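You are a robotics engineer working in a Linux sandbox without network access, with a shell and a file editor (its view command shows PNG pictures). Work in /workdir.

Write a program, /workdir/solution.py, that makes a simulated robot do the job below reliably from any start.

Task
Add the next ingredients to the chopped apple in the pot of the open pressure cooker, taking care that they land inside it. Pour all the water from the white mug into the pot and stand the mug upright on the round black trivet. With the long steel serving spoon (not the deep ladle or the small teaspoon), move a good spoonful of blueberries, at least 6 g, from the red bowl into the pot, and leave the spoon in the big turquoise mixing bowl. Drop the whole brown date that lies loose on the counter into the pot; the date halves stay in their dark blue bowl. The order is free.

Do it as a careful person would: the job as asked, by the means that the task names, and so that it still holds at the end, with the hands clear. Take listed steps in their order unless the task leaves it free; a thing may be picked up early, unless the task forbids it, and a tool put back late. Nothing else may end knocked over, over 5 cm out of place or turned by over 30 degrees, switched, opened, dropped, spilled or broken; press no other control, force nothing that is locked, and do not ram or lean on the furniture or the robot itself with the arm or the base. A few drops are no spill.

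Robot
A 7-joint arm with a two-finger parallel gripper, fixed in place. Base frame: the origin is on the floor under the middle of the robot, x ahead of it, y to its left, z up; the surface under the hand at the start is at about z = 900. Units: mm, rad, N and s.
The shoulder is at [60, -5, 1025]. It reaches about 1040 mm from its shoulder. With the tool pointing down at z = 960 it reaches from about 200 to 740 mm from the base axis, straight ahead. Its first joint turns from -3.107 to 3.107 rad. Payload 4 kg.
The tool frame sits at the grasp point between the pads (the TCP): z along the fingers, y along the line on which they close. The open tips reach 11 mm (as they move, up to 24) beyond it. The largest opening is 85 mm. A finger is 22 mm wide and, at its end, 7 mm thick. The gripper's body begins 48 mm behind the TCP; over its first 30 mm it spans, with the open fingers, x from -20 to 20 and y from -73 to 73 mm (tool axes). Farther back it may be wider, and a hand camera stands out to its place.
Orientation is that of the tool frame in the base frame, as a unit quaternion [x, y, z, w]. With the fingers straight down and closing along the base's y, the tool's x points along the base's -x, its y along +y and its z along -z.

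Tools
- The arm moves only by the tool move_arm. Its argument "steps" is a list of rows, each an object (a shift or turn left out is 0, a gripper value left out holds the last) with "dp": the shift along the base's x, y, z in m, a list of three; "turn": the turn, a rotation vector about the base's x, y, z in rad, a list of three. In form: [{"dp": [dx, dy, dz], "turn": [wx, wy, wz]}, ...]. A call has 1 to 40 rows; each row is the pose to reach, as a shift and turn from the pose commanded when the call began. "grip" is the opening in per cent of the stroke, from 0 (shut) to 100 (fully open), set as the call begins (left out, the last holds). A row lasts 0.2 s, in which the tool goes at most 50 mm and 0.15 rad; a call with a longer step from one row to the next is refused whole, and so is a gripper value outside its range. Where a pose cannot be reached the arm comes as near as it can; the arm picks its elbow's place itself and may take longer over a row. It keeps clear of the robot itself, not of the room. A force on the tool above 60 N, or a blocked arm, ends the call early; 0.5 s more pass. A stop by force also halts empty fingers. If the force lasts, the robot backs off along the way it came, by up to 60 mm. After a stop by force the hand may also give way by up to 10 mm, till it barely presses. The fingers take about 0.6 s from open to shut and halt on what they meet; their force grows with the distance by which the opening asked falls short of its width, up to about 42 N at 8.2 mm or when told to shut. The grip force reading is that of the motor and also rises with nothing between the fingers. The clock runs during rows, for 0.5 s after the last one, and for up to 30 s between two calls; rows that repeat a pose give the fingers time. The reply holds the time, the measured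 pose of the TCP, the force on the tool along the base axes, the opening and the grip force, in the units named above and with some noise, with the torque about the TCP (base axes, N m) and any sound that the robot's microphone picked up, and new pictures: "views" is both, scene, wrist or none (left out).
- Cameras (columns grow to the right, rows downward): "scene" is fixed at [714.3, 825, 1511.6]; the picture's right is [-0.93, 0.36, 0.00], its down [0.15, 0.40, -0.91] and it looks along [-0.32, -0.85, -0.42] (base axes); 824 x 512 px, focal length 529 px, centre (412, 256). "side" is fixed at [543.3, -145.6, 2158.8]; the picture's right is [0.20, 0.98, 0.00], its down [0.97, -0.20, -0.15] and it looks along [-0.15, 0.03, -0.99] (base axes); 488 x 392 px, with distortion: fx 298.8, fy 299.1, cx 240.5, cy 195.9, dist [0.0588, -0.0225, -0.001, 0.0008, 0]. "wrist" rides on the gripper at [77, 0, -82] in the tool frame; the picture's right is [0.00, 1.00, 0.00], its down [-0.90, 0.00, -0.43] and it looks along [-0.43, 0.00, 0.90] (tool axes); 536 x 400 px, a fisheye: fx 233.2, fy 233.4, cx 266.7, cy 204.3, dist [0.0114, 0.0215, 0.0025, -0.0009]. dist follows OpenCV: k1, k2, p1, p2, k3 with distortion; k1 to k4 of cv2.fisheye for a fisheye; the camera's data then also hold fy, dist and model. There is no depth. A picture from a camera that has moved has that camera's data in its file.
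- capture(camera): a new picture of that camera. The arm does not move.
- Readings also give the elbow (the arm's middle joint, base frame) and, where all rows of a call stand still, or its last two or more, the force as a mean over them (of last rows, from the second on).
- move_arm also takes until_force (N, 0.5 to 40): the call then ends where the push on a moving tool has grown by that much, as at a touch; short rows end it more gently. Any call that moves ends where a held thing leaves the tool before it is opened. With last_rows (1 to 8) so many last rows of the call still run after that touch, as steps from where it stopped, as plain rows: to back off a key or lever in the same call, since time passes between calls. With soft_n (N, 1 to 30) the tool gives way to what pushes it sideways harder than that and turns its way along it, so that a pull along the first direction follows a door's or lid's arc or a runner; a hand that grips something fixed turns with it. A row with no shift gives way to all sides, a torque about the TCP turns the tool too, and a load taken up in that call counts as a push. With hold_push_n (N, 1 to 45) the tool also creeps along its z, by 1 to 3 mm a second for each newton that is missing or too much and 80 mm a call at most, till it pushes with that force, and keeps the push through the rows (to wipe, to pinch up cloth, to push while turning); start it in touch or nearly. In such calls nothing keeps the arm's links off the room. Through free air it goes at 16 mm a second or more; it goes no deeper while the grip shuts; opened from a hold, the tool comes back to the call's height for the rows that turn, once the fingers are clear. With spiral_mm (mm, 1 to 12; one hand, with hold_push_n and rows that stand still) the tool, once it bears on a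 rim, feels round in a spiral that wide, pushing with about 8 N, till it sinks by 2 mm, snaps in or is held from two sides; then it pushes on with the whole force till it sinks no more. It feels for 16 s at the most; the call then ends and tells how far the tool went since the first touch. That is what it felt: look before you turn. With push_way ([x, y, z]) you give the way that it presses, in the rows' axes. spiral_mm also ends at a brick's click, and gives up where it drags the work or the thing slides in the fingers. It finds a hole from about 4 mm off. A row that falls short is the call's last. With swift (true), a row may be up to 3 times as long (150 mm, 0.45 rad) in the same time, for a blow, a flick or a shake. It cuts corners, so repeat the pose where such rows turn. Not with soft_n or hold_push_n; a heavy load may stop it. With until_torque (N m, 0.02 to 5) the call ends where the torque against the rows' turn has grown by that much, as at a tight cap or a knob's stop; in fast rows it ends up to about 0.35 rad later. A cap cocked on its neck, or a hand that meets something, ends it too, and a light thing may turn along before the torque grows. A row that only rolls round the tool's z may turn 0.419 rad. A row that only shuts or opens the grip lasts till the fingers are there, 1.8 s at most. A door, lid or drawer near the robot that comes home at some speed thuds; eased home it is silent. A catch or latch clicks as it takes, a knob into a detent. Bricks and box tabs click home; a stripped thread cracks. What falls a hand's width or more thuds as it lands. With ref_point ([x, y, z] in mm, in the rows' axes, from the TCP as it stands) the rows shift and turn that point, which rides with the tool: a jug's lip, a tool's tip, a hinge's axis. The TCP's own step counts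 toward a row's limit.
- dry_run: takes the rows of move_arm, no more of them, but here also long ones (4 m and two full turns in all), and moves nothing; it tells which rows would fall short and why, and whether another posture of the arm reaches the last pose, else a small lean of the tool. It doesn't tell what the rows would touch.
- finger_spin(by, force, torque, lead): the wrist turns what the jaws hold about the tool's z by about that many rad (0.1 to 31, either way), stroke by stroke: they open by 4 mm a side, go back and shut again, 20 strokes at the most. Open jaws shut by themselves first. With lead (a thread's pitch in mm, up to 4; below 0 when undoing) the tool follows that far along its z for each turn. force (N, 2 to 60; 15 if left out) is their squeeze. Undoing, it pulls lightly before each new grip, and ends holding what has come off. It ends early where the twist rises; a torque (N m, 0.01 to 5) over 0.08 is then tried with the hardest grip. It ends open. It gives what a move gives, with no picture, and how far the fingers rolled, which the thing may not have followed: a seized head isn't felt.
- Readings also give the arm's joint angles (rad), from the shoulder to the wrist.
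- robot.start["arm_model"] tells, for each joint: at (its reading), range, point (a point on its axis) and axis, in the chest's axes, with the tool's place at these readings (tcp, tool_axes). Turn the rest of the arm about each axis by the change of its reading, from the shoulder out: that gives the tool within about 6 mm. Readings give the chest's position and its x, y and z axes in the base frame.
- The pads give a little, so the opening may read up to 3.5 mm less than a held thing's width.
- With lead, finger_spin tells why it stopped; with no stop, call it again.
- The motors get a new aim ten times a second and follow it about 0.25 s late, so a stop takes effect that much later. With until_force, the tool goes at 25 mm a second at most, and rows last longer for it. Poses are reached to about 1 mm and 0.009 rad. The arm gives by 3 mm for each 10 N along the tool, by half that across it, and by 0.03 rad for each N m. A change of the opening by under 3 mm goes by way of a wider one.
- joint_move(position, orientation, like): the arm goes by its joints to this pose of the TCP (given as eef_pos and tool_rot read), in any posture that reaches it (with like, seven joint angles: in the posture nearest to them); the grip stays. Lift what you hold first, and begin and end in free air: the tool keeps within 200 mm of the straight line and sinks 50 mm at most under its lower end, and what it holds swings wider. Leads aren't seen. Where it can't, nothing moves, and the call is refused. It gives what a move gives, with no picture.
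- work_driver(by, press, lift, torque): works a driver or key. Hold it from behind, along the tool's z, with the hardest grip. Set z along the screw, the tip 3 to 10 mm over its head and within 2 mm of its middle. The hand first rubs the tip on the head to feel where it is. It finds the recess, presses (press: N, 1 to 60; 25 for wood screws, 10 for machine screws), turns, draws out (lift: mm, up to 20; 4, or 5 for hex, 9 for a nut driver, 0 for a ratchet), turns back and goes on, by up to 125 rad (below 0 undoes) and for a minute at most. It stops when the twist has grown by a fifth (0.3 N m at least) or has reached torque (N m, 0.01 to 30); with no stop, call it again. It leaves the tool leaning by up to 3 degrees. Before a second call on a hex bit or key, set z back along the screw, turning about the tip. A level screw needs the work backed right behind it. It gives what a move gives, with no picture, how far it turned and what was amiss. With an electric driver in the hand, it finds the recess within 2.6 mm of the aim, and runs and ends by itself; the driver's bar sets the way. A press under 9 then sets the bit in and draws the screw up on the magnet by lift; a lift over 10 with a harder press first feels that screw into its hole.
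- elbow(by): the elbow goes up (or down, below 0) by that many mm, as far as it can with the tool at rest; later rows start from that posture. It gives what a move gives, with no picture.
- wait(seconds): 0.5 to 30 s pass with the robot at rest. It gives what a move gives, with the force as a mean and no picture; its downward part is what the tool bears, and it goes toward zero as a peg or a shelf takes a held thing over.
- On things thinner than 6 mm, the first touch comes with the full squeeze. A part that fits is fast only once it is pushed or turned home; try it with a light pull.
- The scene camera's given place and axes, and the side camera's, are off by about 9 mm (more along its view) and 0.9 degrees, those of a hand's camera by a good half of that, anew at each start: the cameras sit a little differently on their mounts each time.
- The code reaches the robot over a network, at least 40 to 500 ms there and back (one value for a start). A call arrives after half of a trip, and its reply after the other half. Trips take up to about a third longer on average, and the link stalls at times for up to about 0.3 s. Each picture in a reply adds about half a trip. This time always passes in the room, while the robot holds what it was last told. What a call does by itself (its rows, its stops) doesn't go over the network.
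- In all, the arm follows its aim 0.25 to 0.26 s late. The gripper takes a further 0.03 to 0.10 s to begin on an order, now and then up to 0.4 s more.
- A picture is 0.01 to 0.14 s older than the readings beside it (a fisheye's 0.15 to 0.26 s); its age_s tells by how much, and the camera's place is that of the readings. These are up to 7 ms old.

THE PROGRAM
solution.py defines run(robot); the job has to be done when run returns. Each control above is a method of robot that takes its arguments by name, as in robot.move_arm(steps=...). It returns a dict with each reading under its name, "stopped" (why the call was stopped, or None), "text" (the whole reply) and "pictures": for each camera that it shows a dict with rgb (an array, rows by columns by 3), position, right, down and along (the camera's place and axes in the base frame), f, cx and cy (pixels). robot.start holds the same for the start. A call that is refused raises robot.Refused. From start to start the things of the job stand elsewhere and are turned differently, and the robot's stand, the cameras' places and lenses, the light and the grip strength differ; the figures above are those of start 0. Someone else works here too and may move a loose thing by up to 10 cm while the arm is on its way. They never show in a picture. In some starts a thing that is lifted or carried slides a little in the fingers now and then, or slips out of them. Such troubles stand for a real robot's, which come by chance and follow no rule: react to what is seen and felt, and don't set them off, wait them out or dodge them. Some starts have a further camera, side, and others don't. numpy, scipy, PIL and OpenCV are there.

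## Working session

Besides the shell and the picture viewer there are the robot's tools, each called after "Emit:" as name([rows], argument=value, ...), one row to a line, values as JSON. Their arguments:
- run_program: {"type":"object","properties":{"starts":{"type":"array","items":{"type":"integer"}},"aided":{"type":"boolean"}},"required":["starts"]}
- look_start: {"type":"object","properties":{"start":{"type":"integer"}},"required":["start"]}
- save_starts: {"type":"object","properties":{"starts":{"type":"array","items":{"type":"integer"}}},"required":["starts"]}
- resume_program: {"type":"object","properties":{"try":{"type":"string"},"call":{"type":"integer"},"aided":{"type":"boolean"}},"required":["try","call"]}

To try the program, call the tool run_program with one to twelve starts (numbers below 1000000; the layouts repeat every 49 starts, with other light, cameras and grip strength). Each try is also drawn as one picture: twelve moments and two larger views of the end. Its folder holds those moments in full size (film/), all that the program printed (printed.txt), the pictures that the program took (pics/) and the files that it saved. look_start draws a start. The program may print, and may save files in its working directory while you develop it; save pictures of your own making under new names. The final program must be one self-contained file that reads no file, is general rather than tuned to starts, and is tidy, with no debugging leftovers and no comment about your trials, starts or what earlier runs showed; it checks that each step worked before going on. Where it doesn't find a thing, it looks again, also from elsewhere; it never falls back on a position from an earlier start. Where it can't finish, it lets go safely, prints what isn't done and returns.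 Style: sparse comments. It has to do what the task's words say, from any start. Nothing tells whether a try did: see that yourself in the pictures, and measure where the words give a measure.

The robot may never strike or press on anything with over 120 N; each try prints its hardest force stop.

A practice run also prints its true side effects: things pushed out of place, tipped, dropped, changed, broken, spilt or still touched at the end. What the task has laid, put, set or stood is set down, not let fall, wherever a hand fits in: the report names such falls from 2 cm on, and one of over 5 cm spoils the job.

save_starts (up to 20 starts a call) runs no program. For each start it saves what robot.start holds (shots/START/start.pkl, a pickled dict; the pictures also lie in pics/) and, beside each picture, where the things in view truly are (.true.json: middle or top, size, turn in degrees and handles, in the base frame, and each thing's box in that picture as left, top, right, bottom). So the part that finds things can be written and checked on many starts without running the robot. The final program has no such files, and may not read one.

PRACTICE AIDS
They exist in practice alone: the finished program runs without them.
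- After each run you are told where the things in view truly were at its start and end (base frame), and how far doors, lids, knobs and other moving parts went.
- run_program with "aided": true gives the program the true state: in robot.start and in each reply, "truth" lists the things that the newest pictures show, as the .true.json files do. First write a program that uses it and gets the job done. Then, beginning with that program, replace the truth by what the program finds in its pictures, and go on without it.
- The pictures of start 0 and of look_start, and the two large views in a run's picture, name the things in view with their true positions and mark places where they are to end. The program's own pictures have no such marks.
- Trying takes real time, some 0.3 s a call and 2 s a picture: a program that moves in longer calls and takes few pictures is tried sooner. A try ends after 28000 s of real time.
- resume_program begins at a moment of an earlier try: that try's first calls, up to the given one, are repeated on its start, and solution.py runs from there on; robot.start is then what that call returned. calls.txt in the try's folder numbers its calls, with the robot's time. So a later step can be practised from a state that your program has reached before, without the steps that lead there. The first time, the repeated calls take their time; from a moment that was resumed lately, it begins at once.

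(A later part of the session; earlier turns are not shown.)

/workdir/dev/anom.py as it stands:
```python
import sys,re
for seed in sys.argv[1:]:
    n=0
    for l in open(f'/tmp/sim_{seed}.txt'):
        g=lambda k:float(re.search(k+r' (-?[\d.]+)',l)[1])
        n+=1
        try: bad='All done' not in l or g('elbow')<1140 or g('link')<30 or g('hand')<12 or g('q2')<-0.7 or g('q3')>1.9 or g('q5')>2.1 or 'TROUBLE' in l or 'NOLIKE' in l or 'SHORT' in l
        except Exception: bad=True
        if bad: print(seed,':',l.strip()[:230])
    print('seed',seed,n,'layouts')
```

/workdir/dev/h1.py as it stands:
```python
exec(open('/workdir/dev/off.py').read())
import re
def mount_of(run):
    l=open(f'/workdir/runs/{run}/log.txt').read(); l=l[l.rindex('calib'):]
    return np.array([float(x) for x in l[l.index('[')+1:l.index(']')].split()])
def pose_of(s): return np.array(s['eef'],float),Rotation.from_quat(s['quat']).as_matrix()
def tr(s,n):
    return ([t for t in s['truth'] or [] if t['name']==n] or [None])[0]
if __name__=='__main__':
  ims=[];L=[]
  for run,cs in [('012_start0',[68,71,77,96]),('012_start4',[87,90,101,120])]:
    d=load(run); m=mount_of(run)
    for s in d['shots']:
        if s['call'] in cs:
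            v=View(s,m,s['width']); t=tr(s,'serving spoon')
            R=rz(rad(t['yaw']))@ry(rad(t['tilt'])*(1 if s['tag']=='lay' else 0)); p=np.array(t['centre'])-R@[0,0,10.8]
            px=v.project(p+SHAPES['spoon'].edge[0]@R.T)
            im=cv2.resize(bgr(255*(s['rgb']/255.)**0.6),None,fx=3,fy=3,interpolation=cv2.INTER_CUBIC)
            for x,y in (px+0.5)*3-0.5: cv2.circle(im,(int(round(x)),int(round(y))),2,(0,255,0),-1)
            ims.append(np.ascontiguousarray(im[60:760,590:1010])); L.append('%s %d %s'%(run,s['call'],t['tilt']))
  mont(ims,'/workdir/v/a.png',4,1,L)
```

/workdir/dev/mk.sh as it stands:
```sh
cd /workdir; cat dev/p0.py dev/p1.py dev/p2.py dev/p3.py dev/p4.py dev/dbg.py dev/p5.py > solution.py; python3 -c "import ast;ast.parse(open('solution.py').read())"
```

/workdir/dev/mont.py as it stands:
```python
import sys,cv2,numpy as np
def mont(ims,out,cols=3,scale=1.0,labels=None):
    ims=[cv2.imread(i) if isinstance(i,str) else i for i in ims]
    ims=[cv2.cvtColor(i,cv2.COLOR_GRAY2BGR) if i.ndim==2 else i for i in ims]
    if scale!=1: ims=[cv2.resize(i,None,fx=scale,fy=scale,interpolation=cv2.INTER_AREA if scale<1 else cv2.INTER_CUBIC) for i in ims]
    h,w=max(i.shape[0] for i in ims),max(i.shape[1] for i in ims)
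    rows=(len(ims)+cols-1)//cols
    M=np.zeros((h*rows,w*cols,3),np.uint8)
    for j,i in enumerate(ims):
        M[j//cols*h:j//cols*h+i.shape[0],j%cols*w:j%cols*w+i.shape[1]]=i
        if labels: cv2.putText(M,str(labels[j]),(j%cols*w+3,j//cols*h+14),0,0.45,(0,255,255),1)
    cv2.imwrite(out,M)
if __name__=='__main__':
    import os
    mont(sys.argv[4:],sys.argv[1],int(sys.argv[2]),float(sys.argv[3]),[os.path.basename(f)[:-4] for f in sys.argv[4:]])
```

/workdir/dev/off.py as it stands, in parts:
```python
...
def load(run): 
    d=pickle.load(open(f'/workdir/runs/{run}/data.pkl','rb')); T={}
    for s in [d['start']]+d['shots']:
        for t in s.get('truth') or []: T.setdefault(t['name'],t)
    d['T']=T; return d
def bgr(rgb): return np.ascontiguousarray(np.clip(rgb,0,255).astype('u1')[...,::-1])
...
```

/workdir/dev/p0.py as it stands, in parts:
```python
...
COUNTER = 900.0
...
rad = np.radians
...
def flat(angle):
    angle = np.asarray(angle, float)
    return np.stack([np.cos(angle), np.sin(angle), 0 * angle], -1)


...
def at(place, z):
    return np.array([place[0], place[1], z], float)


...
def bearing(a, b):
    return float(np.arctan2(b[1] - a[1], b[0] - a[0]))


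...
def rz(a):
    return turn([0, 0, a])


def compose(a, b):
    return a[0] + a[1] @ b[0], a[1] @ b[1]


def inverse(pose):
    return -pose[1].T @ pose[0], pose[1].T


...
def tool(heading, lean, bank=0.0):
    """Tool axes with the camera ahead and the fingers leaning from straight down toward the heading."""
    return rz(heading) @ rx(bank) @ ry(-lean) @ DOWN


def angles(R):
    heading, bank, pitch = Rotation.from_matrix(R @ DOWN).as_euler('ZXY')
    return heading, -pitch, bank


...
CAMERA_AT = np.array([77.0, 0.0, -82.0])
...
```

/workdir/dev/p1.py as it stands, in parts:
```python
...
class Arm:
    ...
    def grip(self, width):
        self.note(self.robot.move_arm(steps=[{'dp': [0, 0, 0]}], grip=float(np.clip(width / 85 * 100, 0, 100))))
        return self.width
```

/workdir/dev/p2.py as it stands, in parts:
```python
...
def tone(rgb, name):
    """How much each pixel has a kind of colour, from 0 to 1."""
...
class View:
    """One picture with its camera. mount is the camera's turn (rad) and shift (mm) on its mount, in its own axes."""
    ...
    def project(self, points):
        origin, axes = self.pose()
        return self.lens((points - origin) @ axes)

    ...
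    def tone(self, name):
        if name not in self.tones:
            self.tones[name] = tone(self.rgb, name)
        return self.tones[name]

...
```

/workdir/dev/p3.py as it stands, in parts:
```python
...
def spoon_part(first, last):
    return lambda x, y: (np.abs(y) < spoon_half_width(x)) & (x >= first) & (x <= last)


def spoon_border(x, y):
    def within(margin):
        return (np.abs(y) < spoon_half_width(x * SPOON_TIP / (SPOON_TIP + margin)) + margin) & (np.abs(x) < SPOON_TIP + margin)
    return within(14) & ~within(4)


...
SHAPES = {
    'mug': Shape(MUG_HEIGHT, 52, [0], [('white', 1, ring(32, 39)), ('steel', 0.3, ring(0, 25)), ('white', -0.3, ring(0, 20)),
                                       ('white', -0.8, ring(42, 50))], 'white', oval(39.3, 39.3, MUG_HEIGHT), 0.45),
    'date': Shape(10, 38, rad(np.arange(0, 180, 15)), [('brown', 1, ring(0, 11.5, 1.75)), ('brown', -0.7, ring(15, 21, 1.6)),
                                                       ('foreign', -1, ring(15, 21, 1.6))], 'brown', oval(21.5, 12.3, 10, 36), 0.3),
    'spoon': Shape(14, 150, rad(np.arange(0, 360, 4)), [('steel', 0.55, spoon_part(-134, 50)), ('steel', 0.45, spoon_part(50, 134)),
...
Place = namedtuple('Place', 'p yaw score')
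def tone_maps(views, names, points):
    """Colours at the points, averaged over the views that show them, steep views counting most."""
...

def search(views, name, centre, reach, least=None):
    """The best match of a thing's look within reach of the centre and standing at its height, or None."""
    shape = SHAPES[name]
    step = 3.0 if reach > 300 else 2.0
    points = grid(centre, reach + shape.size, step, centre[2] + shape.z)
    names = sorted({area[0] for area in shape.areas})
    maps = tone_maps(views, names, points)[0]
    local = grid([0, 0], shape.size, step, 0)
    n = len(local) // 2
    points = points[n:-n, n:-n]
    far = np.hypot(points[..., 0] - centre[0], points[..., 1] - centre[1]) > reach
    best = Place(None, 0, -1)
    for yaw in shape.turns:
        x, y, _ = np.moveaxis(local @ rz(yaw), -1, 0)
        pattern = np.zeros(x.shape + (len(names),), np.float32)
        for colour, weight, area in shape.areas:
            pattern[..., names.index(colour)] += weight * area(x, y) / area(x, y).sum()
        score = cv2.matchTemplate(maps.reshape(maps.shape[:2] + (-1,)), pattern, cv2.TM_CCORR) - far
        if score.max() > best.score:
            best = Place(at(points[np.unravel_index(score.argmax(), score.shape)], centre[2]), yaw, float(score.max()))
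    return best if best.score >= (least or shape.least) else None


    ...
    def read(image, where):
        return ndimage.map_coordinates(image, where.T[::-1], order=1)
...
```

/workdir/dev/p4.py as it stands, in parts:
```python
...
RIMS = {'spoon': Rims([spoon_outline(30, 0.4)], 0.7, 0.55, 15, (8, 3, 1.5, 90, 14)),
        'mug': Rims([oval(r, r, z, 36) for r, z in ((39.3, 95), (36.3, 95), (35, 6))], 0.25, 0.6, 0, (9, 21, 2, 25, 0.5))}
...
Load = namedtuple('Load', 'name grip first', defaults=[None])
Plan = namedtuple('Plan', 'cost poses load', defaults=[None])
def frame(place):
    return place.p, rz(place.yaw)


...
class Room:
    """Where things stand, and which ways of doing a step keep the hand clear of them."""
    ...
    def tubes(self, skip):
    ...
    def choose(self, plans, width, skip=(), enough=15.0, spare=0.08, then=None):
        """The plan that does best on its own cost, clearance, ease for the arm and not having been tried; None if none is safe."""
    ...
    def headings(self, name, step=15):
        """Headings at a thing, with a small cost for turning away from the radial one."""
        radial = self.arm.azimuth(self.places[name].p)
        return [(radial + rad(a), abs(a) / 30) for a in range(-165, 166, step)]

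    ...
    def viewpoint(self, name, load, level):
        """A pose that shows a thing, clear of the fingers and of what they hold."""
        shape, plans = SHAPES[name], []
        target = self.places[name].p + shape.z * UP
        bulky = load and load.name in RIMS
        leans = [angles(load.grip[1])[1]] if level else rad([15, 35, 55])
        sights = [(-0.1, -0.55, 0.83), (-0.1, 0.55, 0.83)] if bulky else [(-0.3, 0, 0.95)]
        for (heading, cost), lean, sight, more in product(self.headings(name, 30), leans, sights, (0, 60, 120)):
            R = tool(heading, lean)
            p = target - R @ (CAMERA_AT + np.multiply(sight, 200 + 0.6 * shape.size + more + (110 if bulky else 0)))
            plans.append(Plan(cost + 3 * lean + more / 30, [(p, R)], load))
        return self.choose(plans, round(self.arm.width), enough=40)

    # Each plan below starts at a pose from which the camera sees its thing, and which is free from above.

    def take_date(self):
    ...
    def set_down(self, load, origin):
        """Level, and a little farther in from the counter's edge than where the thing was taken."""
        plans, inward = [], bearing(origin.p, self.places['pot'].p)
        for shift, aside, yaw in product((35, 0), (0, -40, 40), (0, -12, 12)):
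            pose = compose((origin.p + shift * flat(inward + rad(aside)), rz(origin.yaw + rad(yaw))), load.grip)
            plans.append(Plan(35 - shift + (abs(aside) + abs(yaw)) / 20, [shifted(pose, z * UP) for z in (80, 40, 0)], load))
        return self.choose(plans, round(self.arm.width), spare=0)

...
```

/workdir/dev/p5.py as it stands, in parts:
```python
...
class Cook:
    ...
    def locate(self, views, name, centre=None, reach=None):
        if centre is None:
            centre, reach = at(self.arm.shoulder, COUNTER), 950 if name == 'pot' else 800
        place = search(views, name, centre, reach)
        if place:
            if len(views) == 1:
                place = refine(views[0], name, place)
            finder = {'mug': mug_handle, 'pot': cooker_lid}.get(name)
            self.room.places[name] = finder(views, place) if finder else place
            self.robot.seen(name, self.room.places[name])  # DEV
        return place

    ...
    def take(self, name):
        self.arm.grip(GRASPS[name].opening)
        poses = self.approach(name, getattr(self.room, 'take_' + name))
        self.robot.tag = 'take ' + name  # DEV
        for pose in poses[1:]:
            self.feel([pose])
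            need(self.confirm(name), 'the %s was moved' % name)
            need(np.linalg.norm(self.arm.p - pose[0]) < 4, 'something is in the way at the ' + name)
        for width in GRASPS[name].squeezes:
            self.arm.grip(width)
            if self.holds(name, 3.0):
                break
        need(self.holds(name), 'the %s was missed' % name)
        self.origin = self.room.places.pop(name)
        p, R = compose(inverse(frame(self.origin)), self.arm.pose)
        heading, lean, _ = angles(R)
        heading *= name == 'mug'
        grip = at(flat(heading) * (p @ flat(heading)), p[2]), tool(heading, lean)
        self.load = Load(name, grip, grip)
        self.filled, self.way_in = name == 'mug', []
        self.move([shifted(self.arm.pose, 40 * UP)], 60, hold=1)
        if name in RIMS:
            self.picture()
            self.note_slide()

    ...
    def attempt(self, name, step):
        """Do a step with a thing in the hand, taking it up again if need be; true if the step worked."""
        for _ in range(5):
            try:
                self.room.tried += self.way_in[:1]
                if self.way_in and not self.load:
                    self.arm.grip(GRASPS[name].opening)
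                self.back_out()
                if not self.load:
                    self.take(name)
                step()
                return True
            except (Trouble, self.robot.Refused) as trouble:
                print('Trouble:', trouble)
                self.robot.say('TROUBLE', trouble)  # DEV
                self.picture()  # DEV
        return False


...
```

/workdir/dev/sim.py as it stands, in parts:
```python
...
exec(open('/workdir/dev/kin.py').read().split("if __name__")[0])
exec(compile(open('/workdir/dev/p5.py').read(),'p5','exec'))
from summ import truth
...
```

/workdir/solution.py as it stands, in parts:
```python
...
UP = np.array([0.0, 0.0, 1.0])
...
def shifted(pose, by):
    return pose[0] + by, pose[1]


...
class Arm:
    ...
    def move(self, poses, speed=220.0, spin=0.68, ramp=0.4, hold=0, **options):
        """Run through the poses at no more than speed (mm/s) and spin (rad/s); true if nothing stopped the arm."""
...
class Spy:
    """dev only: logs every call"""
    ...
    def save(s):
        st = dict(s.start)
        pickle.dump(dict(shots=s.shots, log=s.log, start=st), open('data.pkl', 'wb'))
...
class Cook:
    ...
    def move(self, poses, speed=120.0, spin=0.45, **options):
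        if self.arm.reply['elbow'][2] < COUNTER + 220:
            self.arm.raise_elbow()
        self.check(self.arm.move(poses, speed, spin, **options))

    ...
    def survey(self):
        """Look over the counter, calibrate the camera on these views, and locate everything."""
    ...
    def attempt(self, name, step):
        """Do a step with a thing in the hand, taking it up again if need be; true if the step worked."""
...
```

```bash
cd /workdir; grep -n "HELD\|TROUBLE\|COUNT" runs/021_start27/log.txt | head -20; n=$(grep -n HELD runs/021_start27/log.txt | head -1 | cut -d: -f1); sed -n "$((n-10)),$((n+32))p" runs/021_start27/log.txt | cut -c1-200; cat dev/sh.py
```

```text
86:HELD take spoon spoon score 0.55 slide 14.1  | [1. 1. 1.] dtilt 18 | [-2. -2.  2.] dtilt -5
91:TROUBLE the spoon sat askew between the pads
103:TROUBLE the spoon was moved
112:TROUBLE there is no room at the spoon
118:TROUBLE there is no room at the spoon
123:TROUBLE there is no room at the spoon
127:TROUBLE there is no room at the spoon
131:TROUBLE there is no room at the spoon
135:TROUBLE there is no room at the spoon
139:TROUBLE there is no room at the spoon
143:TROUBLE there is no room at the spoon
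  #83 join t358 p[268.4, -422.8, 1042.9] h152 l24 b-0 F[0.2, 0.2, 0.0] M[0.04, 0.0, -0.02] w34.0 f0.1 q[-1.0, 0.7, 0.0, 1.0, 0.2, 1.9, -2.6] 
  #84 join t359 p[270.3, -426.6, 1035.2] h138 l25 b0 F[-0.3, 0.3, -0.2] M[-0.01, 0.0, 0.02] w34.0 f0.1 q[-1.0, 0.7, 0.1, 0.9, 0.1, 1.9, -2.8] 
  #85 move t361 p[269.2, -426.2, 1009.0] h138 l25 b-0 F[0.0, -0.3, 0.5] M[-0.01, 0.0, 0.03] w34.0 f0.2 q[-1.0, 0.7, 0.0, 1.0, 0.1, 1.8, -2.8] 
SEEN near spoon spoon [ 268.7 -426.3  900. ] yaw 120 score 0.38 err [0.7 0.7] dyaw -1
  #87 move t363 p[270.9, -425.3, 969.8] h138 l25 b0 F[-0.1, 0.9, 0.3] M[-0.02, 0.02, 0.02] w34.0 f0.1 q[-1.0, 0.8, 0.1, 1.0, 0.1, 1.7, -2.8] 
SEEN take spoon spoon [ 267.7 -425.2  900. ] yaw 120 score 0.37 err [-0.3  1.8] dyaw -1
  #89 move t366 p[271.0, -427.1, 929.5] h138 l25 b0 F[0.6, -0.6, -0.4] M[0.0, -0.01, -0.02] w34.0 f0.0 q[-1.0, 0.8, 0.1, 1.1, 0.1, 1.6, -2.8] 
SEEN take spoon spoon [ 268.3 -422.9  900. ] yaw 121 score 0.31 err [0.3 4.1] dyaw -0
  #91 move t367 p[271.2, -427.2, 930.4] h138 l25 b0 F[0.1, 0.5, 2.0] M[-0.01, 0.03, -0.05] w9.8 f36.0 q[-1.0, 0.8, 0.1, 1.1, 0.1, 1.6, -2.8] 
  #92 move t369 p[270.2, -426.0, 969.6] h138 l25 b0 F[-0.8, -0.8, -0.6] M[-0.05, -0.01, -0.02] w9.8 f35.6 q[-1.0, 0.8, 0.1, 1.1, 0.1, 1.7, -2.8] 
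HELD take spoon spoon score 0.55 slide 14.1  | [1. 1. 1.] dtilt 18 | [-2. -2.  2.] dtilt -5
  #94 move t373 p[270.1, -426.1, 930.4] h138 l25 b0 F[0.1, -0.3, -0.9] M[-0.01, -0.01, 0.0] w9.8 f36.0 q[-1.0, 0.8, 0.1, 1.1, 0.1, 1.6, -2.8] stopped in row 9: the force on the tool changed by as much
  #95 wait t374 p[270.1, -426.1, 930.4] h138 l25 b0 F[0.0, 0.2, -0.1] M[0.0, -0.01, -0.02] w9.8 f35.2 q[-1.0, 0.8, 0.1, 1.1, 0.1, 1.6, -2.8] 
  #96 move t375 p[270.1, -426.1, 930.5] h138 l25 b0 F[0.1, -1.1, 0.0] M[0.01, -0.03, -0.01] w34.6 f0.1 q[-1.0, 0.8, 0.1, 1.1, 0.1, 1.6, -2.8] 
  #97 move t378 p[270.8, -426.3, 1041.3] h138 l25 b0 F[0.4, 0.2, 0.0] M[-0.01, -0.02, 0.02] w34.6 f0.1 q[-1.0, 0.7, 0.1, 0.9, 0.1, 1.9, -2.8] 
TROUBLE the spoon sat askew between the pads
  #99 move t379 p[270.8, -426.2, 1041.1] h138 l25 b0 F[-0.9, -0.2, 0.3] M[-0.03, 0.01, -0.03] w34.6 f0.1 q[-1.0, 0.7, 0.1, 0.9, 0.1, 1.9, -2.8] 
  #100 join t383 p[269.5, -407.6, 1066.3] h-164 l21 b0 F[1.2, 0.3, 0.6] M[-0.03, -0.02, 0.03] w34.6 f0.1 q[-0.8, 0.4, 0.0, 1.3, 0.3, 1.6, -2.0] 
  #101 join t386 p[266.8, -389.1, 1091.3] h-107 l17 b0 F[-1.2, 0.2, -0.8] M[-0.02, 0.01, -0.03] w34.6 f0.1 q[-0.9, 0.2, -0.0, 1.6, 0.3, 1.2, -1.0] 
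  #102 join t389 p[265.6, -379.7, 1103.2] h-78 l15 b-0 F[0.3, -0.1, -0.2] M[0.0, 0.0, 0.0] w34.6 f0.0 q[-1.0, 0.1, -0.0, 1.6, 0.1, 1.2, -0.4] 
  #103 move t390 p[266.5, -380.1, 1104.2] h-78 l15 b-0 F[-0.4, -0.8, 0.7] M[0.01, 0.02, -0.02] w34.6 f0.1 q[-1.0, 0.1, -0.0, 1.6, 0.1, 1.2, -0.4] 
SEEN find spoon spoon [ 353.2 -511.8  900. ] yaw 309 score 0.33 err [ 79.2 -90.8] dyaw 175
  #105 join t395 p[351.4, -510.0, 1104.9] h-52 l35 b-0 F[-0.8, 0.2, 1.1] M[0.01, -0.02, 0.0] w34.6 f0.1 q[-1.1, 0.3, -0.0, 1.5, -0.2, 0.7, 0.3] 
  #106 move t397 p[351.6, -506.9, 1008.5] h-51 l35 b0 F[-1.6, 0.3, 0.0] M[-0.01, -0.02, -0.01] w34.6 f0.0 q[-1.2, 0.3, -0.1, 1.8, -0.2, 0.5, 0.4] 
SEEN near spoon spoon [ 353.3 -507.5  900. ] yaw 313 score 0.23 err [ 79.3 -86.5] dyaw 179
  #108 move t399 p[350.3, -506.7, 969.4] h-47 l35 b0 F[-0.3, 0.8, 1.0] M[-0.03, -0.03, 0.01] w34.6 f0.0 q[-1.3, 0.4, -0.2, 1.8, -0.3, 0.4, 0.6] 
SEEN take spoon spoon [ 357.5 -514.3  900. ] yaw 312 score 0.19 err [ 83.5 -93.3] dyaw 178
TROUBLE the spoon was moved
  #111 move t401 p[350.3, -506.6, 969.7] h-47 l35 b0 F[0.0, 0.3, -1.0] M[0.03, 0.03, 0.0] w34.6 f0.0 q[-1.3, 0.4, -0.2, 1.8, -0.3, 0.4, 0.6] 
  #112 move t402 p[351.1, -505.3, 1009.0] h-47 l35 b0 F[0.0, 0.0, -0.6] M[0.02, 0.02, -0.03] w34.6 f0.1 q[-1.3, 0.3, -0.2, 1.8, -0.3, 0.5, 0.6] 
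  #113 move t403 p[351.3, -505.2, 1008.6] h-47 l35 b0 F[0.0, -0.2, -1.0] M[0.01, -0.02, 0.01] w34.6 f0.0 q[-1.3, 0.3, -0.2, 1.8, -0.3, 0.5, 0.6] 
  #114 move t406 p[351.0, -505.7, 1105.6] h-47 l35 b-0 F[-0.6, -1.3, 0.5] M[0.04, 0.02, -0.01] w34.6 f0.1 q[-1.2, 0.3, -0.1, 1.5, -0.2, 0.8, 0.4] 
  #115 join t408 p[345.6, -480.3, 1103.9] h-66 l22 b0 F[0.1, -0.2, -1.4] M[0.01, -0.01, -0.01] w34.6 f0.1 q[-1.0, 0.3, 0.0, 1.4, 0.0, 1.1, -0.1] 
  #116 join t410 p[342.7, -468.8, 1103.3] h-75 l15 b0 F[0.5, -0.2, -0.1] M[-0.01, -0.02, 0.02] w34.6 f0.1 q[-1.0, 0.4, 0.0, 1.2, 0.1, 1.3, -0.3] 
  #117 move t411 p[343.2, -468.1, 1103.5] h-75 l15 b-0 F[-0.3, -0.8, -0.4] M[0.01, 0.02, 0.01] w34.6 f0.1 q[-1.0, 0.4, 0.0, 1.2, 0.1, 1.3, -0.3] 
SEEN find spoon spoon [ 384.5 -539.8  900. ] yaw 314 score 0.37 err [ 110.5 -118.8] dyaw -180
TROUBLE there is no room at the spoon
  #120 move t413 p[343.2, -468.1, 1103.5] h-75 l15 b-0 F[-0.6, -0.9, -0.4] M[0.01, -0.01, 0.03] w34.6 f0.0 q[-1.0, 0.4, 0.0, 1.2, 0.1, 1.3, -0.3] 
  #121 move t415 p[343.4, -468.8, 1166.3] h-75 l15 b-0 F[-0.4, -0.5, -0.1] M[0.0, -0.02, -0.02] w34.6 f0.2 q[-1.0, 0.4, 0.0, 1.0, 0.1, 1.5, -0.3] 
  #122 join t416 p[374.1, -500.8, 1103.3] h-74 l15 b0 F[0.3, 0.3, -0.7] M[0.02, 0.05, 0.0] w34.6 f0.1 q[-1.0, 0.5, 0.0, 1.0, 0.1, 1.3, -0.3] 
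  #123 move t418 p[372.8, -500.8, 1103.4] h-74 l15 b-0 F[0.7, 0.5, 0.1] M[0.0, -0.02, -0.01] w34.6 f0.1 q[-0.9, 0.5, 0.0, 1.1, 0.1, 1.3, -0.3] 
SEEN find spoon spoon [ 474.  -569.2  900. ] yaw 2 score 0.29 err [ 200.  -148.2] dyaw -132
TROUBLE there is no room at the spoon
# sh.py run out cols scale call...   (call or a-b)
import sys,pickle; sys.path.insert(0,'/workdir/dev')
from mont import mont
import numpy as np
d=pickle.load(open(f'/workdir/runs/{sys.argv[1]}/data.pkl','rb'))
want=[]
for a in sys.argv[5:]:
    want+=list(range(int(a.split('-')[0]),int(a.split('-')[-1])+1))
S=[s for s in d['shots'] if s['call'] in want]
mont([np.ascontiguousarray(s['rgb'][...,::-1]) for s in S],'/workdir/v/'+sys.argv[2]+'.png',int(sys.argv[3]),float(sys.argv[4]),['%d %s'%(s['call'],s['tag']) for s in S])
```

```bash
cd /workdir; python3 dev/sh.py 021_start27 a 3 0.9 86 90 93 104 107 118; grep -n "SEEN" runs/021_start27/log.txt | head -12
```

```text
28:SEEN  mug [ 438.1 -567.1  900. ] yaw 180 score 0.69 err [-2.9  0.9] dyaw 0
29:SEEN  spoon [ 270.1 -429.1  900. ] yaw 120 score 0.60 err [ 2.1 -2.1] dyaw -1
30:SEEN  trivet [390.1 -30.1 900. ] yaw 0 score 0.91 err [ 0.1 -0.1] dyaw 90
31:SEEN  red bowl [480.1 188.9 900. ] yaw 0 score 0.80 err [ 0.1 -1.1] dyaw 90
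32:SEEN  pot [ 783.1 -150.1  900. ] yaw 302 score 0.85 err [ 1.1 -0.1] dyaw -1
65:SEEN  mug [ 438.1 -567.1  900. ] yaw 180 score 0.67 err [-2.9  0.9] dyaw 0
66:SEEN  spoon [ 267.1 -426.1  900. ] yaw 120 score 0.61 err [-0.9  0.9] dyaw -1
67:SEEN  trivet [390.1 -30.1 900. ] yaw 0 score 0.84 err [ 0.1 -0.1] dyaw 90
68:SEEN  red bowl [480.1 188.9 900. ] yaw 0 score 0.82 err [ 0.1 -1.1] dyaw 90
69:SEEN  mixing bowl [279.1 140.9 900. ] yaw 0 score 0.82 err [-0.9  0.9] dyaw 90
70:SEEN  pot [ 783.1 -150.1  900. ] yaw 302 score 0.85 err [ 1.1 -0.1] dyaw -1
74:SEEN find spoon spoon [ 268.  -426.9  900. ] yaw 120 score 0.70 err [0.  0.1] dyaw -1
```

View /workdir/v/a.png

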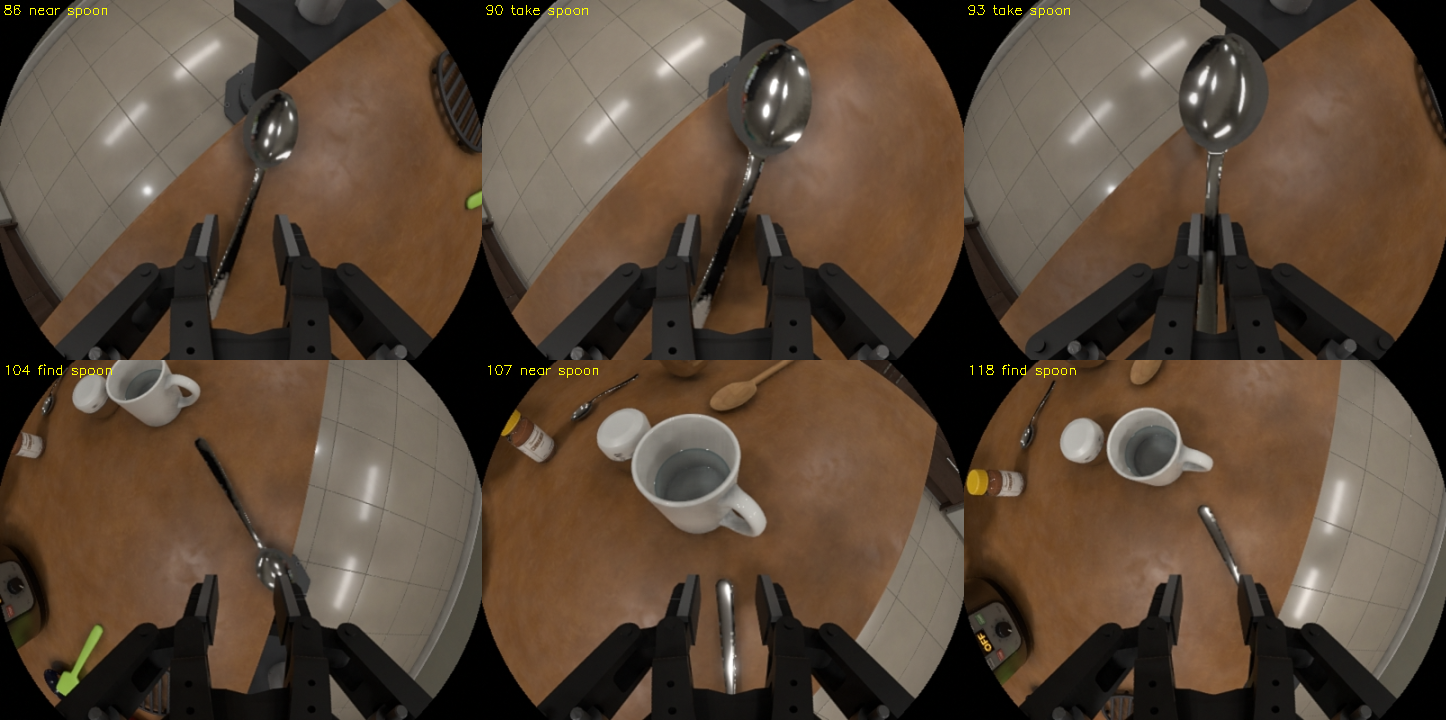

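```bash
cd /workdir; grep -h "HELD" runs/01[7-9]*/log.txt runs/02*/log.txt | awk '{for(i=1;i<=NF;i++) if($i=="score") {t=$2; if($2=="near"||$2=="take") t=$2" "$3; a[$(i-1)" / "t]=a[$(i-1)" / "t]" "$(i+1)}} END{for(k in a) print k":"a[k]}' | sort; grep -h "SEEN.*spoon spoon" runs/01[7-9]*/log.txt runs/020*/log.txt | awk '{for(i=1;i<=NF;i++) if($i=="score") a[$2]=a[$2]" "$(i+1)} END{for(k in a) print k":"a[k]}'; cat dev/h12.py | head -40
```

```text
mug / near pot: 0.71 0.81 0.73 0.70 0.75 0.74 0.70 0.82 0.81 0.69 0.71 0.72 0.74
mug / near trivet: 0.85 0.84 0.86 0.80 0.85 0.83 0.89 0.84 0.77 0.81 0.85 0.85
mug / stand: 0.87 0.84 0.81 0.77 0.84 0.79 0.83 0.79 0.79 0.82 0.86 0.86
mug / take mug: 0.74 0.76 0.76 0.71 0.71 0.68 0.69 0.76 0.69 0.72 0.73 0.76 0.69
spoon / count: 0.83 0.86 0.86 0.64 0.65 0.80 0.80 0.81 0.70 0.75 0.88 0.87 0.87
spoon / lay: 0.65 0.71 0.68 0.69 0.71 0.67 0.65 0.57 0.68 0.61 0.65 0.67 0.69 0.69 0.70 0.66 0.75 0.66 0.74 0.63 0.72 0.65 0.77 0.71
spoon / near mixing: 0.80 0.76 0.77 0.65 0.75 0.70 0.69 0.71 0.78 0.75 0.77 0.82
spoon / near pot: 0.76 0.70 0.77 0.81 0.59 0.76 0.71 0.82 0.71 0.65 0.75 0.69 0.77
spoon / near red: 0.72 0.82 0.79 0.56 0.78 0.81 0.83 0.71 0.83 0.45 0.78 0.89 0.67 0.53 0.81 0.79 0.83
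spoon / take spoon: 0.70 0.54 0.55 0.55 0.57 0.59 0.65 0.43 0.62 0.31 0.51 0.47 0.37 0.61 0.61 0.55
spoon / tip: 0.73 0.74 0.62 0.73 0.70 0.65 0.72 0.69 0.69 0.64 0.77 0.72
near: 0.65 0.65 0.67 0.79 0.55 0.69 0.69 0.55 0.56 0.73 0.45 0.76 0.42 0.68 0.81 0.81 0.43 0.63 0.62
take: 0.55 0.53 0.66 0.65 0.67 0.62 0.79 0.70 0.51 0.37 0.64 0.59 0.64 0.57 0.53 0.56 0.03 0.69 0.59 0.40 0.36 0.00 0.36 0.31 0.63 0.57 0.79 0.77 0.78 0.79 0.35 0.34 0.51 0.44 0.52 0.44
find: 0.80 0.69 0.75 0.87 0.62 0.79 0.79 0.69 0.55 0.44 0.50 0.79 0.63 0.32 0.82 0.88 0.86 0.68 0.62 0.68
exec(open('/workdir/dev/h8.py').read().split("\nif __name__")[0])
runs=[r.split('/')[-1] for r in sorted(glob.glob('/workdir/runs/01[4-9]*')+glob.glob('/workdir/runs/02*'))] if len(sys.argv)<2 else sys.argv[1:]
o={};t0=time.time();n=0
for run,s,v,t,g in series('spoon',runs):
    if s['tag']=='scoop' and t['tilt']>20: continue
    L=refit(v,Load('spoon',g,g),pose_of(s)); n+=1
    e=np.linalg.norm(tip_err(L.grip,pose_of(s),t)) if L else -1
    if run=='019_start27': print(s['call'],s['tag'],refit.score,refit.x,np.degrees(refit.x[4]/30)); continue
    o.setdefault(s['tag'],[]).append((abs(np.degrees(refit.x[4]/30)),e,refit.score))
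for k,a in o.items(): a=np.array(a); print(k,len(a),'roll',np.percentile(a[:,0],[50,90,100]),'tip',np.nanpercentile(a[:,1],[0,50,90,100]),'score',a[:,2].min().round(2))
print((time.time()-t0)/n)
```

```bash
cd /workdir; python3 - <<'E'
p='dev/p3.py'; s=open(p).read()
s=s.replace('''def search(views, name, centre, reach, least=None):
    """The best match of a thing's look within reach of the centre and standing at its height, or None."""''','''def search(views, name, centre, reach, least=None, taken=()):
    """The best match of a thing's look within reach of the centre, at its height and not inside a taken tube, or None."""''')
s=s.replace('''    maps = tone_maps(views, names, points)[0]
    local = grid''','''    maps = tone_maps(views, names, points)[0]
    for x, y, _, radius, top in taken:
        if top > shape.z + centre[2] - COUNTER:
            maps[np.hypot(points[..., 0] - x, points[..., 1] - y) < radius] = 0
    local = grid''')
open(p,'w').write(s)
E
cat dev/h8.py | head -40; cat dev/off.py | head -40
```

```text
exec(open('/workdir/dev/h1.py').read().split("if __name__")[0])
def series(name,runs):
    out=[]
    for run in [r for r in runs if os.path.exists(f'/workdir/runs/{r}/data.pkl')]:
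        d=load(run); first=None
        for s in d['shots']:
            if s.get('load')==name:
                if first is None or s['tag'].startswith('take'): first=s['grip']
                t=tr(s,{'spoon':'serving spoon'}.get(name,name))
                if t: out.append((run,s,View(s,s['mount'] if 'mount' in s else mount_of(run),s['width']),t,first))
    return out
def fit(view,name,grip,pose,pivot,slides,outl,sat,w=0.05):
    p,R=grip
    points, normals = (np.vstack(part) for part in zip(*outl))
    axis=(pivot-p)@R
    points, normals = (points - pivot) @ R, normals @ R
    ways = np.array([np.cross(R[:, 1], UP), UP, R[:, 1]]) @ R
    image = np.log(cv2.GaussianBlur(view.rgb, (0, 0), 0.7) + 15) / sat
    def scores(x, blur):
        turns = (pose[1] @ turn(np.outer(x[:, 3] / 100, [0, 1, 0]))).transpose(0, 2, 1)
        moved = pose[0] + pose[1]@axis + (points + (x[:, :3] @ ways)[:, None]) @ turns
        return contrast(view, image, moved, normals @ turns, blur) - w * ((x / slides) ** 2).sum(1)
    along, up = slides[:2]
    coarse = np.array(list(product(np.arange(-along, along + 1,2), np.arange(-up, up + 1, 3), [0], np.arange(-70, 71, 2))))
    start = coarse[scores(coarse, 2.5).argmax()]
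    x, score = climb(lambda x, blur: scores((start + x)[None], blur)[0], [2.0] * 4, (2.5, 1.5)); x+=start
    tilt = ry(x[3] / 100)
    return inverse((axis+tilt @ (x[:3] @ ways - pivot @ R), tilt @ R.T)), score, x
def tip_err(g,pose,t):
    p,R=compose(pose,inverse(g)); 
    if abs(R[2,1])>0.2: return np.full(3,np.nan)
    h=np.arctan2(R[1,0],R[0,0]); best=[]
    for sg in (1,-1):
        Q=rz(h)@ry(sg*rad(t['tilt'])); best.append(((np.array(t['centre'])+Q@[134,0,8.7])-(p+R@[134,0,19.5]))@R)
    return min(best,key=np.linalg.norm)
if __name__=='__main__':
    runs=[r.split('/')[-1] for r in sorted(glob.glob('/workdir/runs/01[4-9]*')+glob.glob('/workdir/runs/02*'))]
    D=series('spoon',runs); print(len(D))
    for slides in [(6,3,2,60),(4,3,2,60),(8,3,2,90)]:
        o=[]
import sys,pickle,glob,time; sys.path.insert(0,'/workdir/dev')
from mont import mont
import os
for f in ['p0','p1','p2','p3','p4']:
    if os.path.exists(f'/workdir/dev/{f}.py'): exec(compile(open(f'/workdir/dev/{f}.py').read(),f,'exec'))
np.set_printoptions(precision=2,suppress=True,linewidth=170)
def load(run): 
    d=pickle.load(open(f'/workdir/runs/{run}/data.pkl','rb')); T={}
    for s in [d['start']]+d['shots']:
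        for t in s.get('truth') or []: T.setdefault(t['name'],t)
    d['T']=T; return d
def bgr(rgb): return np.ascontiguousarray(np.clip(rgb,0,255).astype('u1')[...,::-1])
S4=[0,2,5,6,7,9,14,27,31,37]
```

```bash
cd /workdir; cat > dev/s1.py <<'E'
exec(open('/workdir/dev/off.py').read())
runs=[r.split('/')[-1] for r in sorted(glob.glob('/workdir/runs/01[7-9]*')+glob.glob('/workdir/runs/02*'))]
base=SHAPES['spoon']
var={'base':base.areas,
 'white':base.areas+[('white',-0.5,spoon_border)],
 'split':[('steel',0.55,spoon_part(-134,50)),('steel',0.45,spoon_part(50,134)),('foreign',-0.9,lambda x,y:spoon_border(x,y)&(x<45)),('foreign',-0.4,lambda x,y:spoon_border(x,y)&(x>=45))],
 }
out={k:[] for k in var}
for run in runs:
    d=load(run)
    for s in d['shots']:
        if s['tag']!='find spoon' or 'mount' not in s or s.get('load'): continue
        t=[t for t in s['truth'] or [] if t['name']=='serving spoon']
        if not t or abs(t[0]['centre'][2]-911)>3: continue
        t=t[0]; c=at(t['centre'],900)
        v=View(s,s['mount'],s['width'])
        px=v.project(c)
        if np.hypot(*(px-v.centre))>130: continue
        room=Room(type('A',(),dict(shoulder=np.array([60,-5,1025.]))))
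        room.places={n:Place(*p) for n,p in s['places'].items()}
        row=[]
        for k,areas in var.items():
            SHAPES['spoon']=base._replace(areas=areas,turns=rad(t['yaw']+np.array([-4,0,4])))
            a=search([v],'spoon',c,12,-1,room.tubes(['spoon'])).score
            SHAPES['spoon']=base._replace(areas=areas,turns=rad(t['yaw']+np.arange(28,336,4)))
            b=search([v],'spoon',c,200,-1).score
            b2=search([v],'spoon',c,200,-1,room.tubes(['spoon'])).score
            row+=[a,b,b2]
        print(run,s['call'],np.array(row),flush=True)
E
python3 dev/s1.py
```

```text
017_start1 63 [0.75 0.51 0.51 0.75 0.5  0.5  0.75 0.45 0.45]
017_start10 63 [0.8  0.42 0.42 0.79 0.36 0.36 0.79 0.35 0.35]
017_start11 63 [0.69 0.43 0.43 0.67 0.4  0.4  0.66 0.41 0.41]
017_start13 61 [0.93 0.49 0.49 0.93 0.46 0.46 0.93 0.42 0.42]
017_start2 66 [0.56 0.39 0.39 0.48 0.31 0.33 0.53 0.31 0.33]
017_start5 64 [0.64 0.44 0.44 0.64 0.43 0.43 0.64 0.42 0.42]
017_start5 85 [0.63 0.42 0.42 0.62 0.41 0.41 0.63 0.39 0.39]
019_start16 67 [0.69 0.45 0.45 0.66 0.42 0.42 0.67 0.36 0.36]
019_start2 67 [0.7  0.47 0.47 0.58 0.41 0.41 0.63 0.35 0.35]
019_start2 80 [0.63 0.45 0.45 0.48 0.39 0.39 0.49 0.37 0.37]
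019_start22 63 [0.47 0.33 0.33 0.33 0.27 0.27 0.39 0.25 0.25]
019_start27 65 [0.75 0.51 0.51 0.74 0.49 0.49 0.74 0.45 0.45]
019_start27 84 [0.62 0.44 0.43 0.55 0.41 0.34 0.6  0.42 0.34]
019_start37 62 [0.88 0.49 0.49 0.87 0.47 0.47 0.87 0.47 0.47]
019_start6 65 [0.73 0.44 0.44 0.72 0.42 0.42 0.72 0.43 0.43]
019_start6 82 [0.7  0.44 0.44 0.7  0.43 0.43 0.69 0.43 0.43]
020_start27 81 [0.55 0.41 0.41 0.54 0.4  0.4  0.55 0.38 0.38]
020_start27 122 [0.5  0.39 0.39 0.5  0.36 0.36 0.5  0.35 0.35]
020_start27 158 [0.55 0.39 0.39 0.54 0.35 0.35 0.55 0.33 0.33]
021_start27 81 [0.56 0.42 0.42 0.55 0.41 0.41 0.55 0.39 0.39]
021_start27 104 [0.42 0.49 0.4  0.42 0.4  0.37 0.41 0.47 0.38]
021_start27 118 [0.25 0.47 0.44 0.25 0.37 0.38 0.25 0.41 0.42]
021_start27 119 [0.25 0.47 0.44 0.25 0.37 0.38 0.25 0.41 0.42]
021_start27 124 [0.15 0.41 0.41 0.14 0.29 0.25 0.14 0.32 0.27]
021_start27 125 [0.15 0.41 0.41 0.15 0.29 0.25 0.15 0.32 0.27]
021_start27 133 [0.09 0.34 0.34 0.09 0.29 0.27 0.09 0.32 0.27]
021_start27 134 [0.09 0.35 0.34 0.08 0.29 0.28 0.08 0.32 0.27]
021_start27 137 [0.07 0.34 0.34 0.07 0.29 0.29 0.07 0.32 0.29]
021_start27 138 [0.07 0.34 0.34 0.07 0.29 0.29 0.07 0.32 0.29]
021_start27 141 [0.08 0.34 0.34 0.08 0.29 0.28 0.08 0.32 0.28]
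021_start27 142 [0.08 0.34 0.34 0.08 0.29 0.28 0.08 0.32 0.28]
021_start27 149 [0.08 0.35 0.34 0.08 0.3  0.29 0.08 0.32 0.29]
021_start27 150 [0.08 0.34 0.34 0.08 0.29 0.29 0.08 0.32 0.29]
```

```bash
cd /workdir; cat > dev/s2.py <<'E'
exec(open('/workdir/dev/off.py').read())
ims=[]
for run,call in (('019_start22',63),('017_start2',66),('020_start27',122)):
    s=[s for s in load(run)['shots'] if s['call']==call][0]; v=View(s,s['mount'],s['width'])
    ims+=[bgr(v.rgb),bgr(np.dstack([v.tone('steel'),v.tone('foreign'),v.open*0.3])*255)]
mont(ims,'/workdir/v/a.png',2,1.0)
E
python3 dev/s2.py
```

```text
(no output)
```

View /workdir/v/a.png

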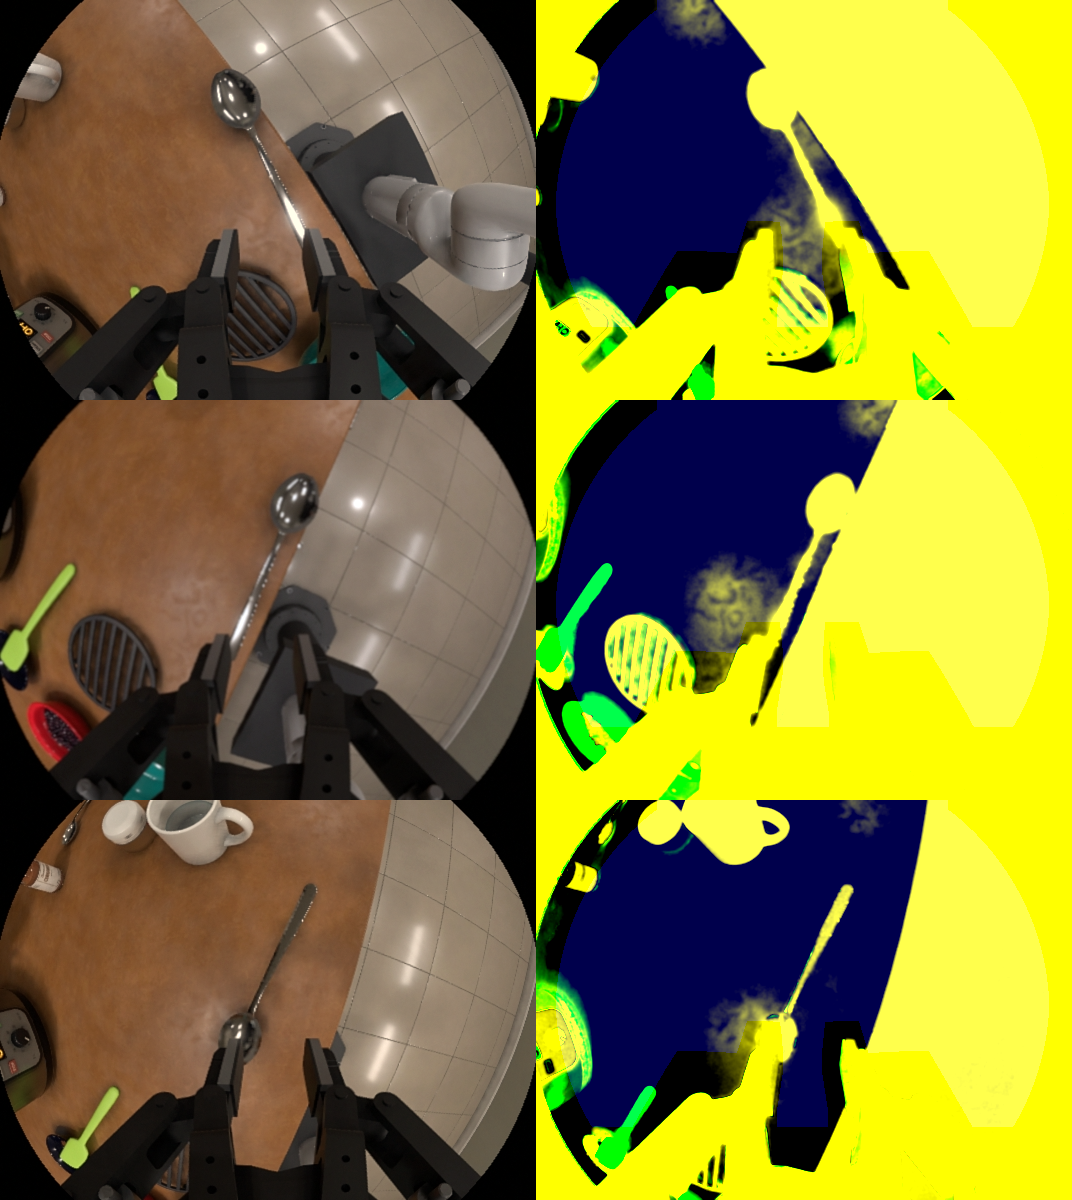

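```bash
cd /workdir; python3 - <<'E'
p='dev/p4.py'; s=open(p).read()
old=s[s.index("        bulky = load and load.name in RIMS\n"):s.index("        return self.choose(plans, round(self.arm.width), enough=40)")]
new='''        leans = [angles(load.grip[1])[1]] if level else rad([15, 35, 55])
        distance, low = 200 + shape.size, 0.5 - shape.size / (200 + shape.size)
        sights = [(-np.sin(low), 0, np.cos(low))]
        if load and load.name in RIMS:
            distance, sights = distance + 65, [(-0.1, -0.55, 0.83), (-0.1, 0.55, 0.83)]
        for (heading, cost), lean, sight, more in product(self.headings(name, 30), leans, sights, (0, 60, 120)):
            R = tool(heading, lean)
            p = target - R @ (CAMERA_AT + np.multiply(sight, distance + more))
            plans.append(Plan(cost + 3 * lean + more / 30, [(p, R)], load))
'''
s=s.replace(old,new)
old=s[s.index("        plans, inward = [], bearing(origin.p"):s.index("            plans.append(Plan(35 - shift")]
new='''        plans, inward = [], bearing(origin[0], self.places['pot'].p)
        for shift, aside, yaw in product((35, 0), (0, -40, 40), (0, -12, 12, -24, 24)):
            pose = compose((origin[0] + shift * flat(inward + rad(aside)), rz(rad(yaw)) @ origin[1]), load.grip)
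'''
s=s.replace(old,new)
open(p,'w').write(s)
p='dev/p5.py'; s=open(p).read()
s=s.replace('''        self.origin = self.room.places.pop(name)
        p, R = compose(inverse(frame(self.origin)), self.arm.pose)
''','''        p, R = compose(inverse(frame(self.room.places.pop(name))), self.arm.pose)
''')
s=s.replace('''        self.load = Load(name, grip, grip)
''','''        self.load, self.origin = Load(name, grip, grip), compose(self.arm.pose, inverse(grip))
''')
s=s.replace("place = search(views, name, centre, reach)\n","place = search(views, name, centre, reach, taken=self.room.tubes(SHAPES if name != 'spoon' else [name]))\n")
s=s.replace('''        for _ in range(5):
            try:
                self.room.tried''','''        for tries in range(6):
            try:
                self.room.tried''')
s=s.replace('''                if not self.load:
                    self.take(name)
                step()''','''                if not self.load:
                    if tries == 3:
                        self.room.places.pop(name, None)
                    self.take(name)
                step()''')
open(p,'w').write(s)
E
grep -n "taken" dev/p5.py
```

```text
110:        place = search(views, name, centre, reach, taken=self.room.tubes(SHAPES if name != 'spoon' else [name]))
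221:        """Set the load down near where it was taken, or else on what lies below it."""
```

```bash
cd /workdir; sed -i "s/taken=self.room.tubes(SHAPES if name != 'spoon' else \[name\]))/taken=self.room.tubes([name]))/" dev/p5.py; cat dev/simall.sh; grep -n "def locate\|search" dev/sim.py | head; sh dev/mk.sh; sh dev/simall.sh 1 >/dev/null 2>&1; python3 dev/anom.py 1 | tail -15
```

```text
# simall.sh seed
cd /workdir; export OMP_NUM_THREADS=1 OPENBLAS_NUM_THREADS=1
python3 dev/sim.py 0 19 ${1:-0} > /tmp/sa.txt 2>&1 & python3 dev/sim.py 20 38 ${1:-0} > /tmp/sb.txt 2>&1; wait; cat /tmp/sa.txt /tmp/sb.txt | grep -v "^Trouble" | sed -E 's/ +/ /g' > /tmp/sim_${1:-0}.txt
64:    def locate(s,views,name,centre=None,reach=None):
96:    global search,share
101:    search=lambda *a:None; share=lambda *a:0.7
1 : 0 All done t387 n155 elbow 1204 pour link 29 take mug hand 16 near pot q2 -0.4 q3 1.1 q5 1.7 q6 0.4 q7 2.5 q1 1.6 w0 r*3
1 : 3 All done t462 n194 elbow 1232 pour link 99 pour hand 16 near pot q2 -0.5 q3 0.8 q5 1.3 q6 0.6 q7 2.5 q1 1.7 w0 r*6 TROUBLE there is no room at the spoon (find spoon)*6
1 : 9 All done t496 n208 elbow 1279 pour link 99 hand 17 near pot q2 -0.5 q3 0.8 q5 1.3 q6 0.4 q7 2.6 q1 1.7 w0 r*11 TROUBLE there is no room at the date (find date)*6
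1 : 16 All done t400 n159 elbow 1133 pour link 99 hand 16 near pot q2 -0.4 q3 1.8 q5 1.3 q6 0.4 q7 2.8 q1 1.7 w0 r*3
1 : 17 All done t492 n206 elbow 1276 take mug link 99 hand 16 near pot q2 -0.4 q3 1.1 q5 1.2 q6 0.6 q7 2.5 q1 1.7 w0 r*6 TROUBLE there is no room at the spoon (find spoon)*6
1 : 27 All done t418 n168 elbow 1203 near mug link 42 near mug hand 9 near date q2 -0.5 q3 0.8 q5 1.2 q6 0.6 q7 2.9 q1 1.6 w0 r*5
1 : 37 All done t492 n205 elbow 1219 pour link 99 hand 17 near pot q2 -0.5 q3 1.0 q5 1.2 q6 0.6 q7 3.0 q1 1.7 w0 r*6 TROUBLE there is no room at the spoon (find spoon)*6
1 : 38 All done t411 n164 elbow 1117 pour link 99 hand 16 near pot q2 -0.5 q3 1.9 q5 1.8 q6 0.4 q7 2.8 q1 1.6 w0 r*7 e*2
seed 1 39 layouts
```

```bash
cd /workdir; cat > dev/spoononly.py <<'E'


def run(robot):
    robot = Spy(robot)
    cook = Cook(robot)
    try:
        cook.arm.move([shifted(cook.arm.pose, 100 * UP)])
        cook.survey()
        print(cook.attempt('spoon', cook.spoon_berries), cook.attempt('spoon', cook.lay_spoon))
    finally: robot.save()
E
sh dev/mk.sh; cat dev/spoononly.py >> solution.py
```

```text
(no output)
```

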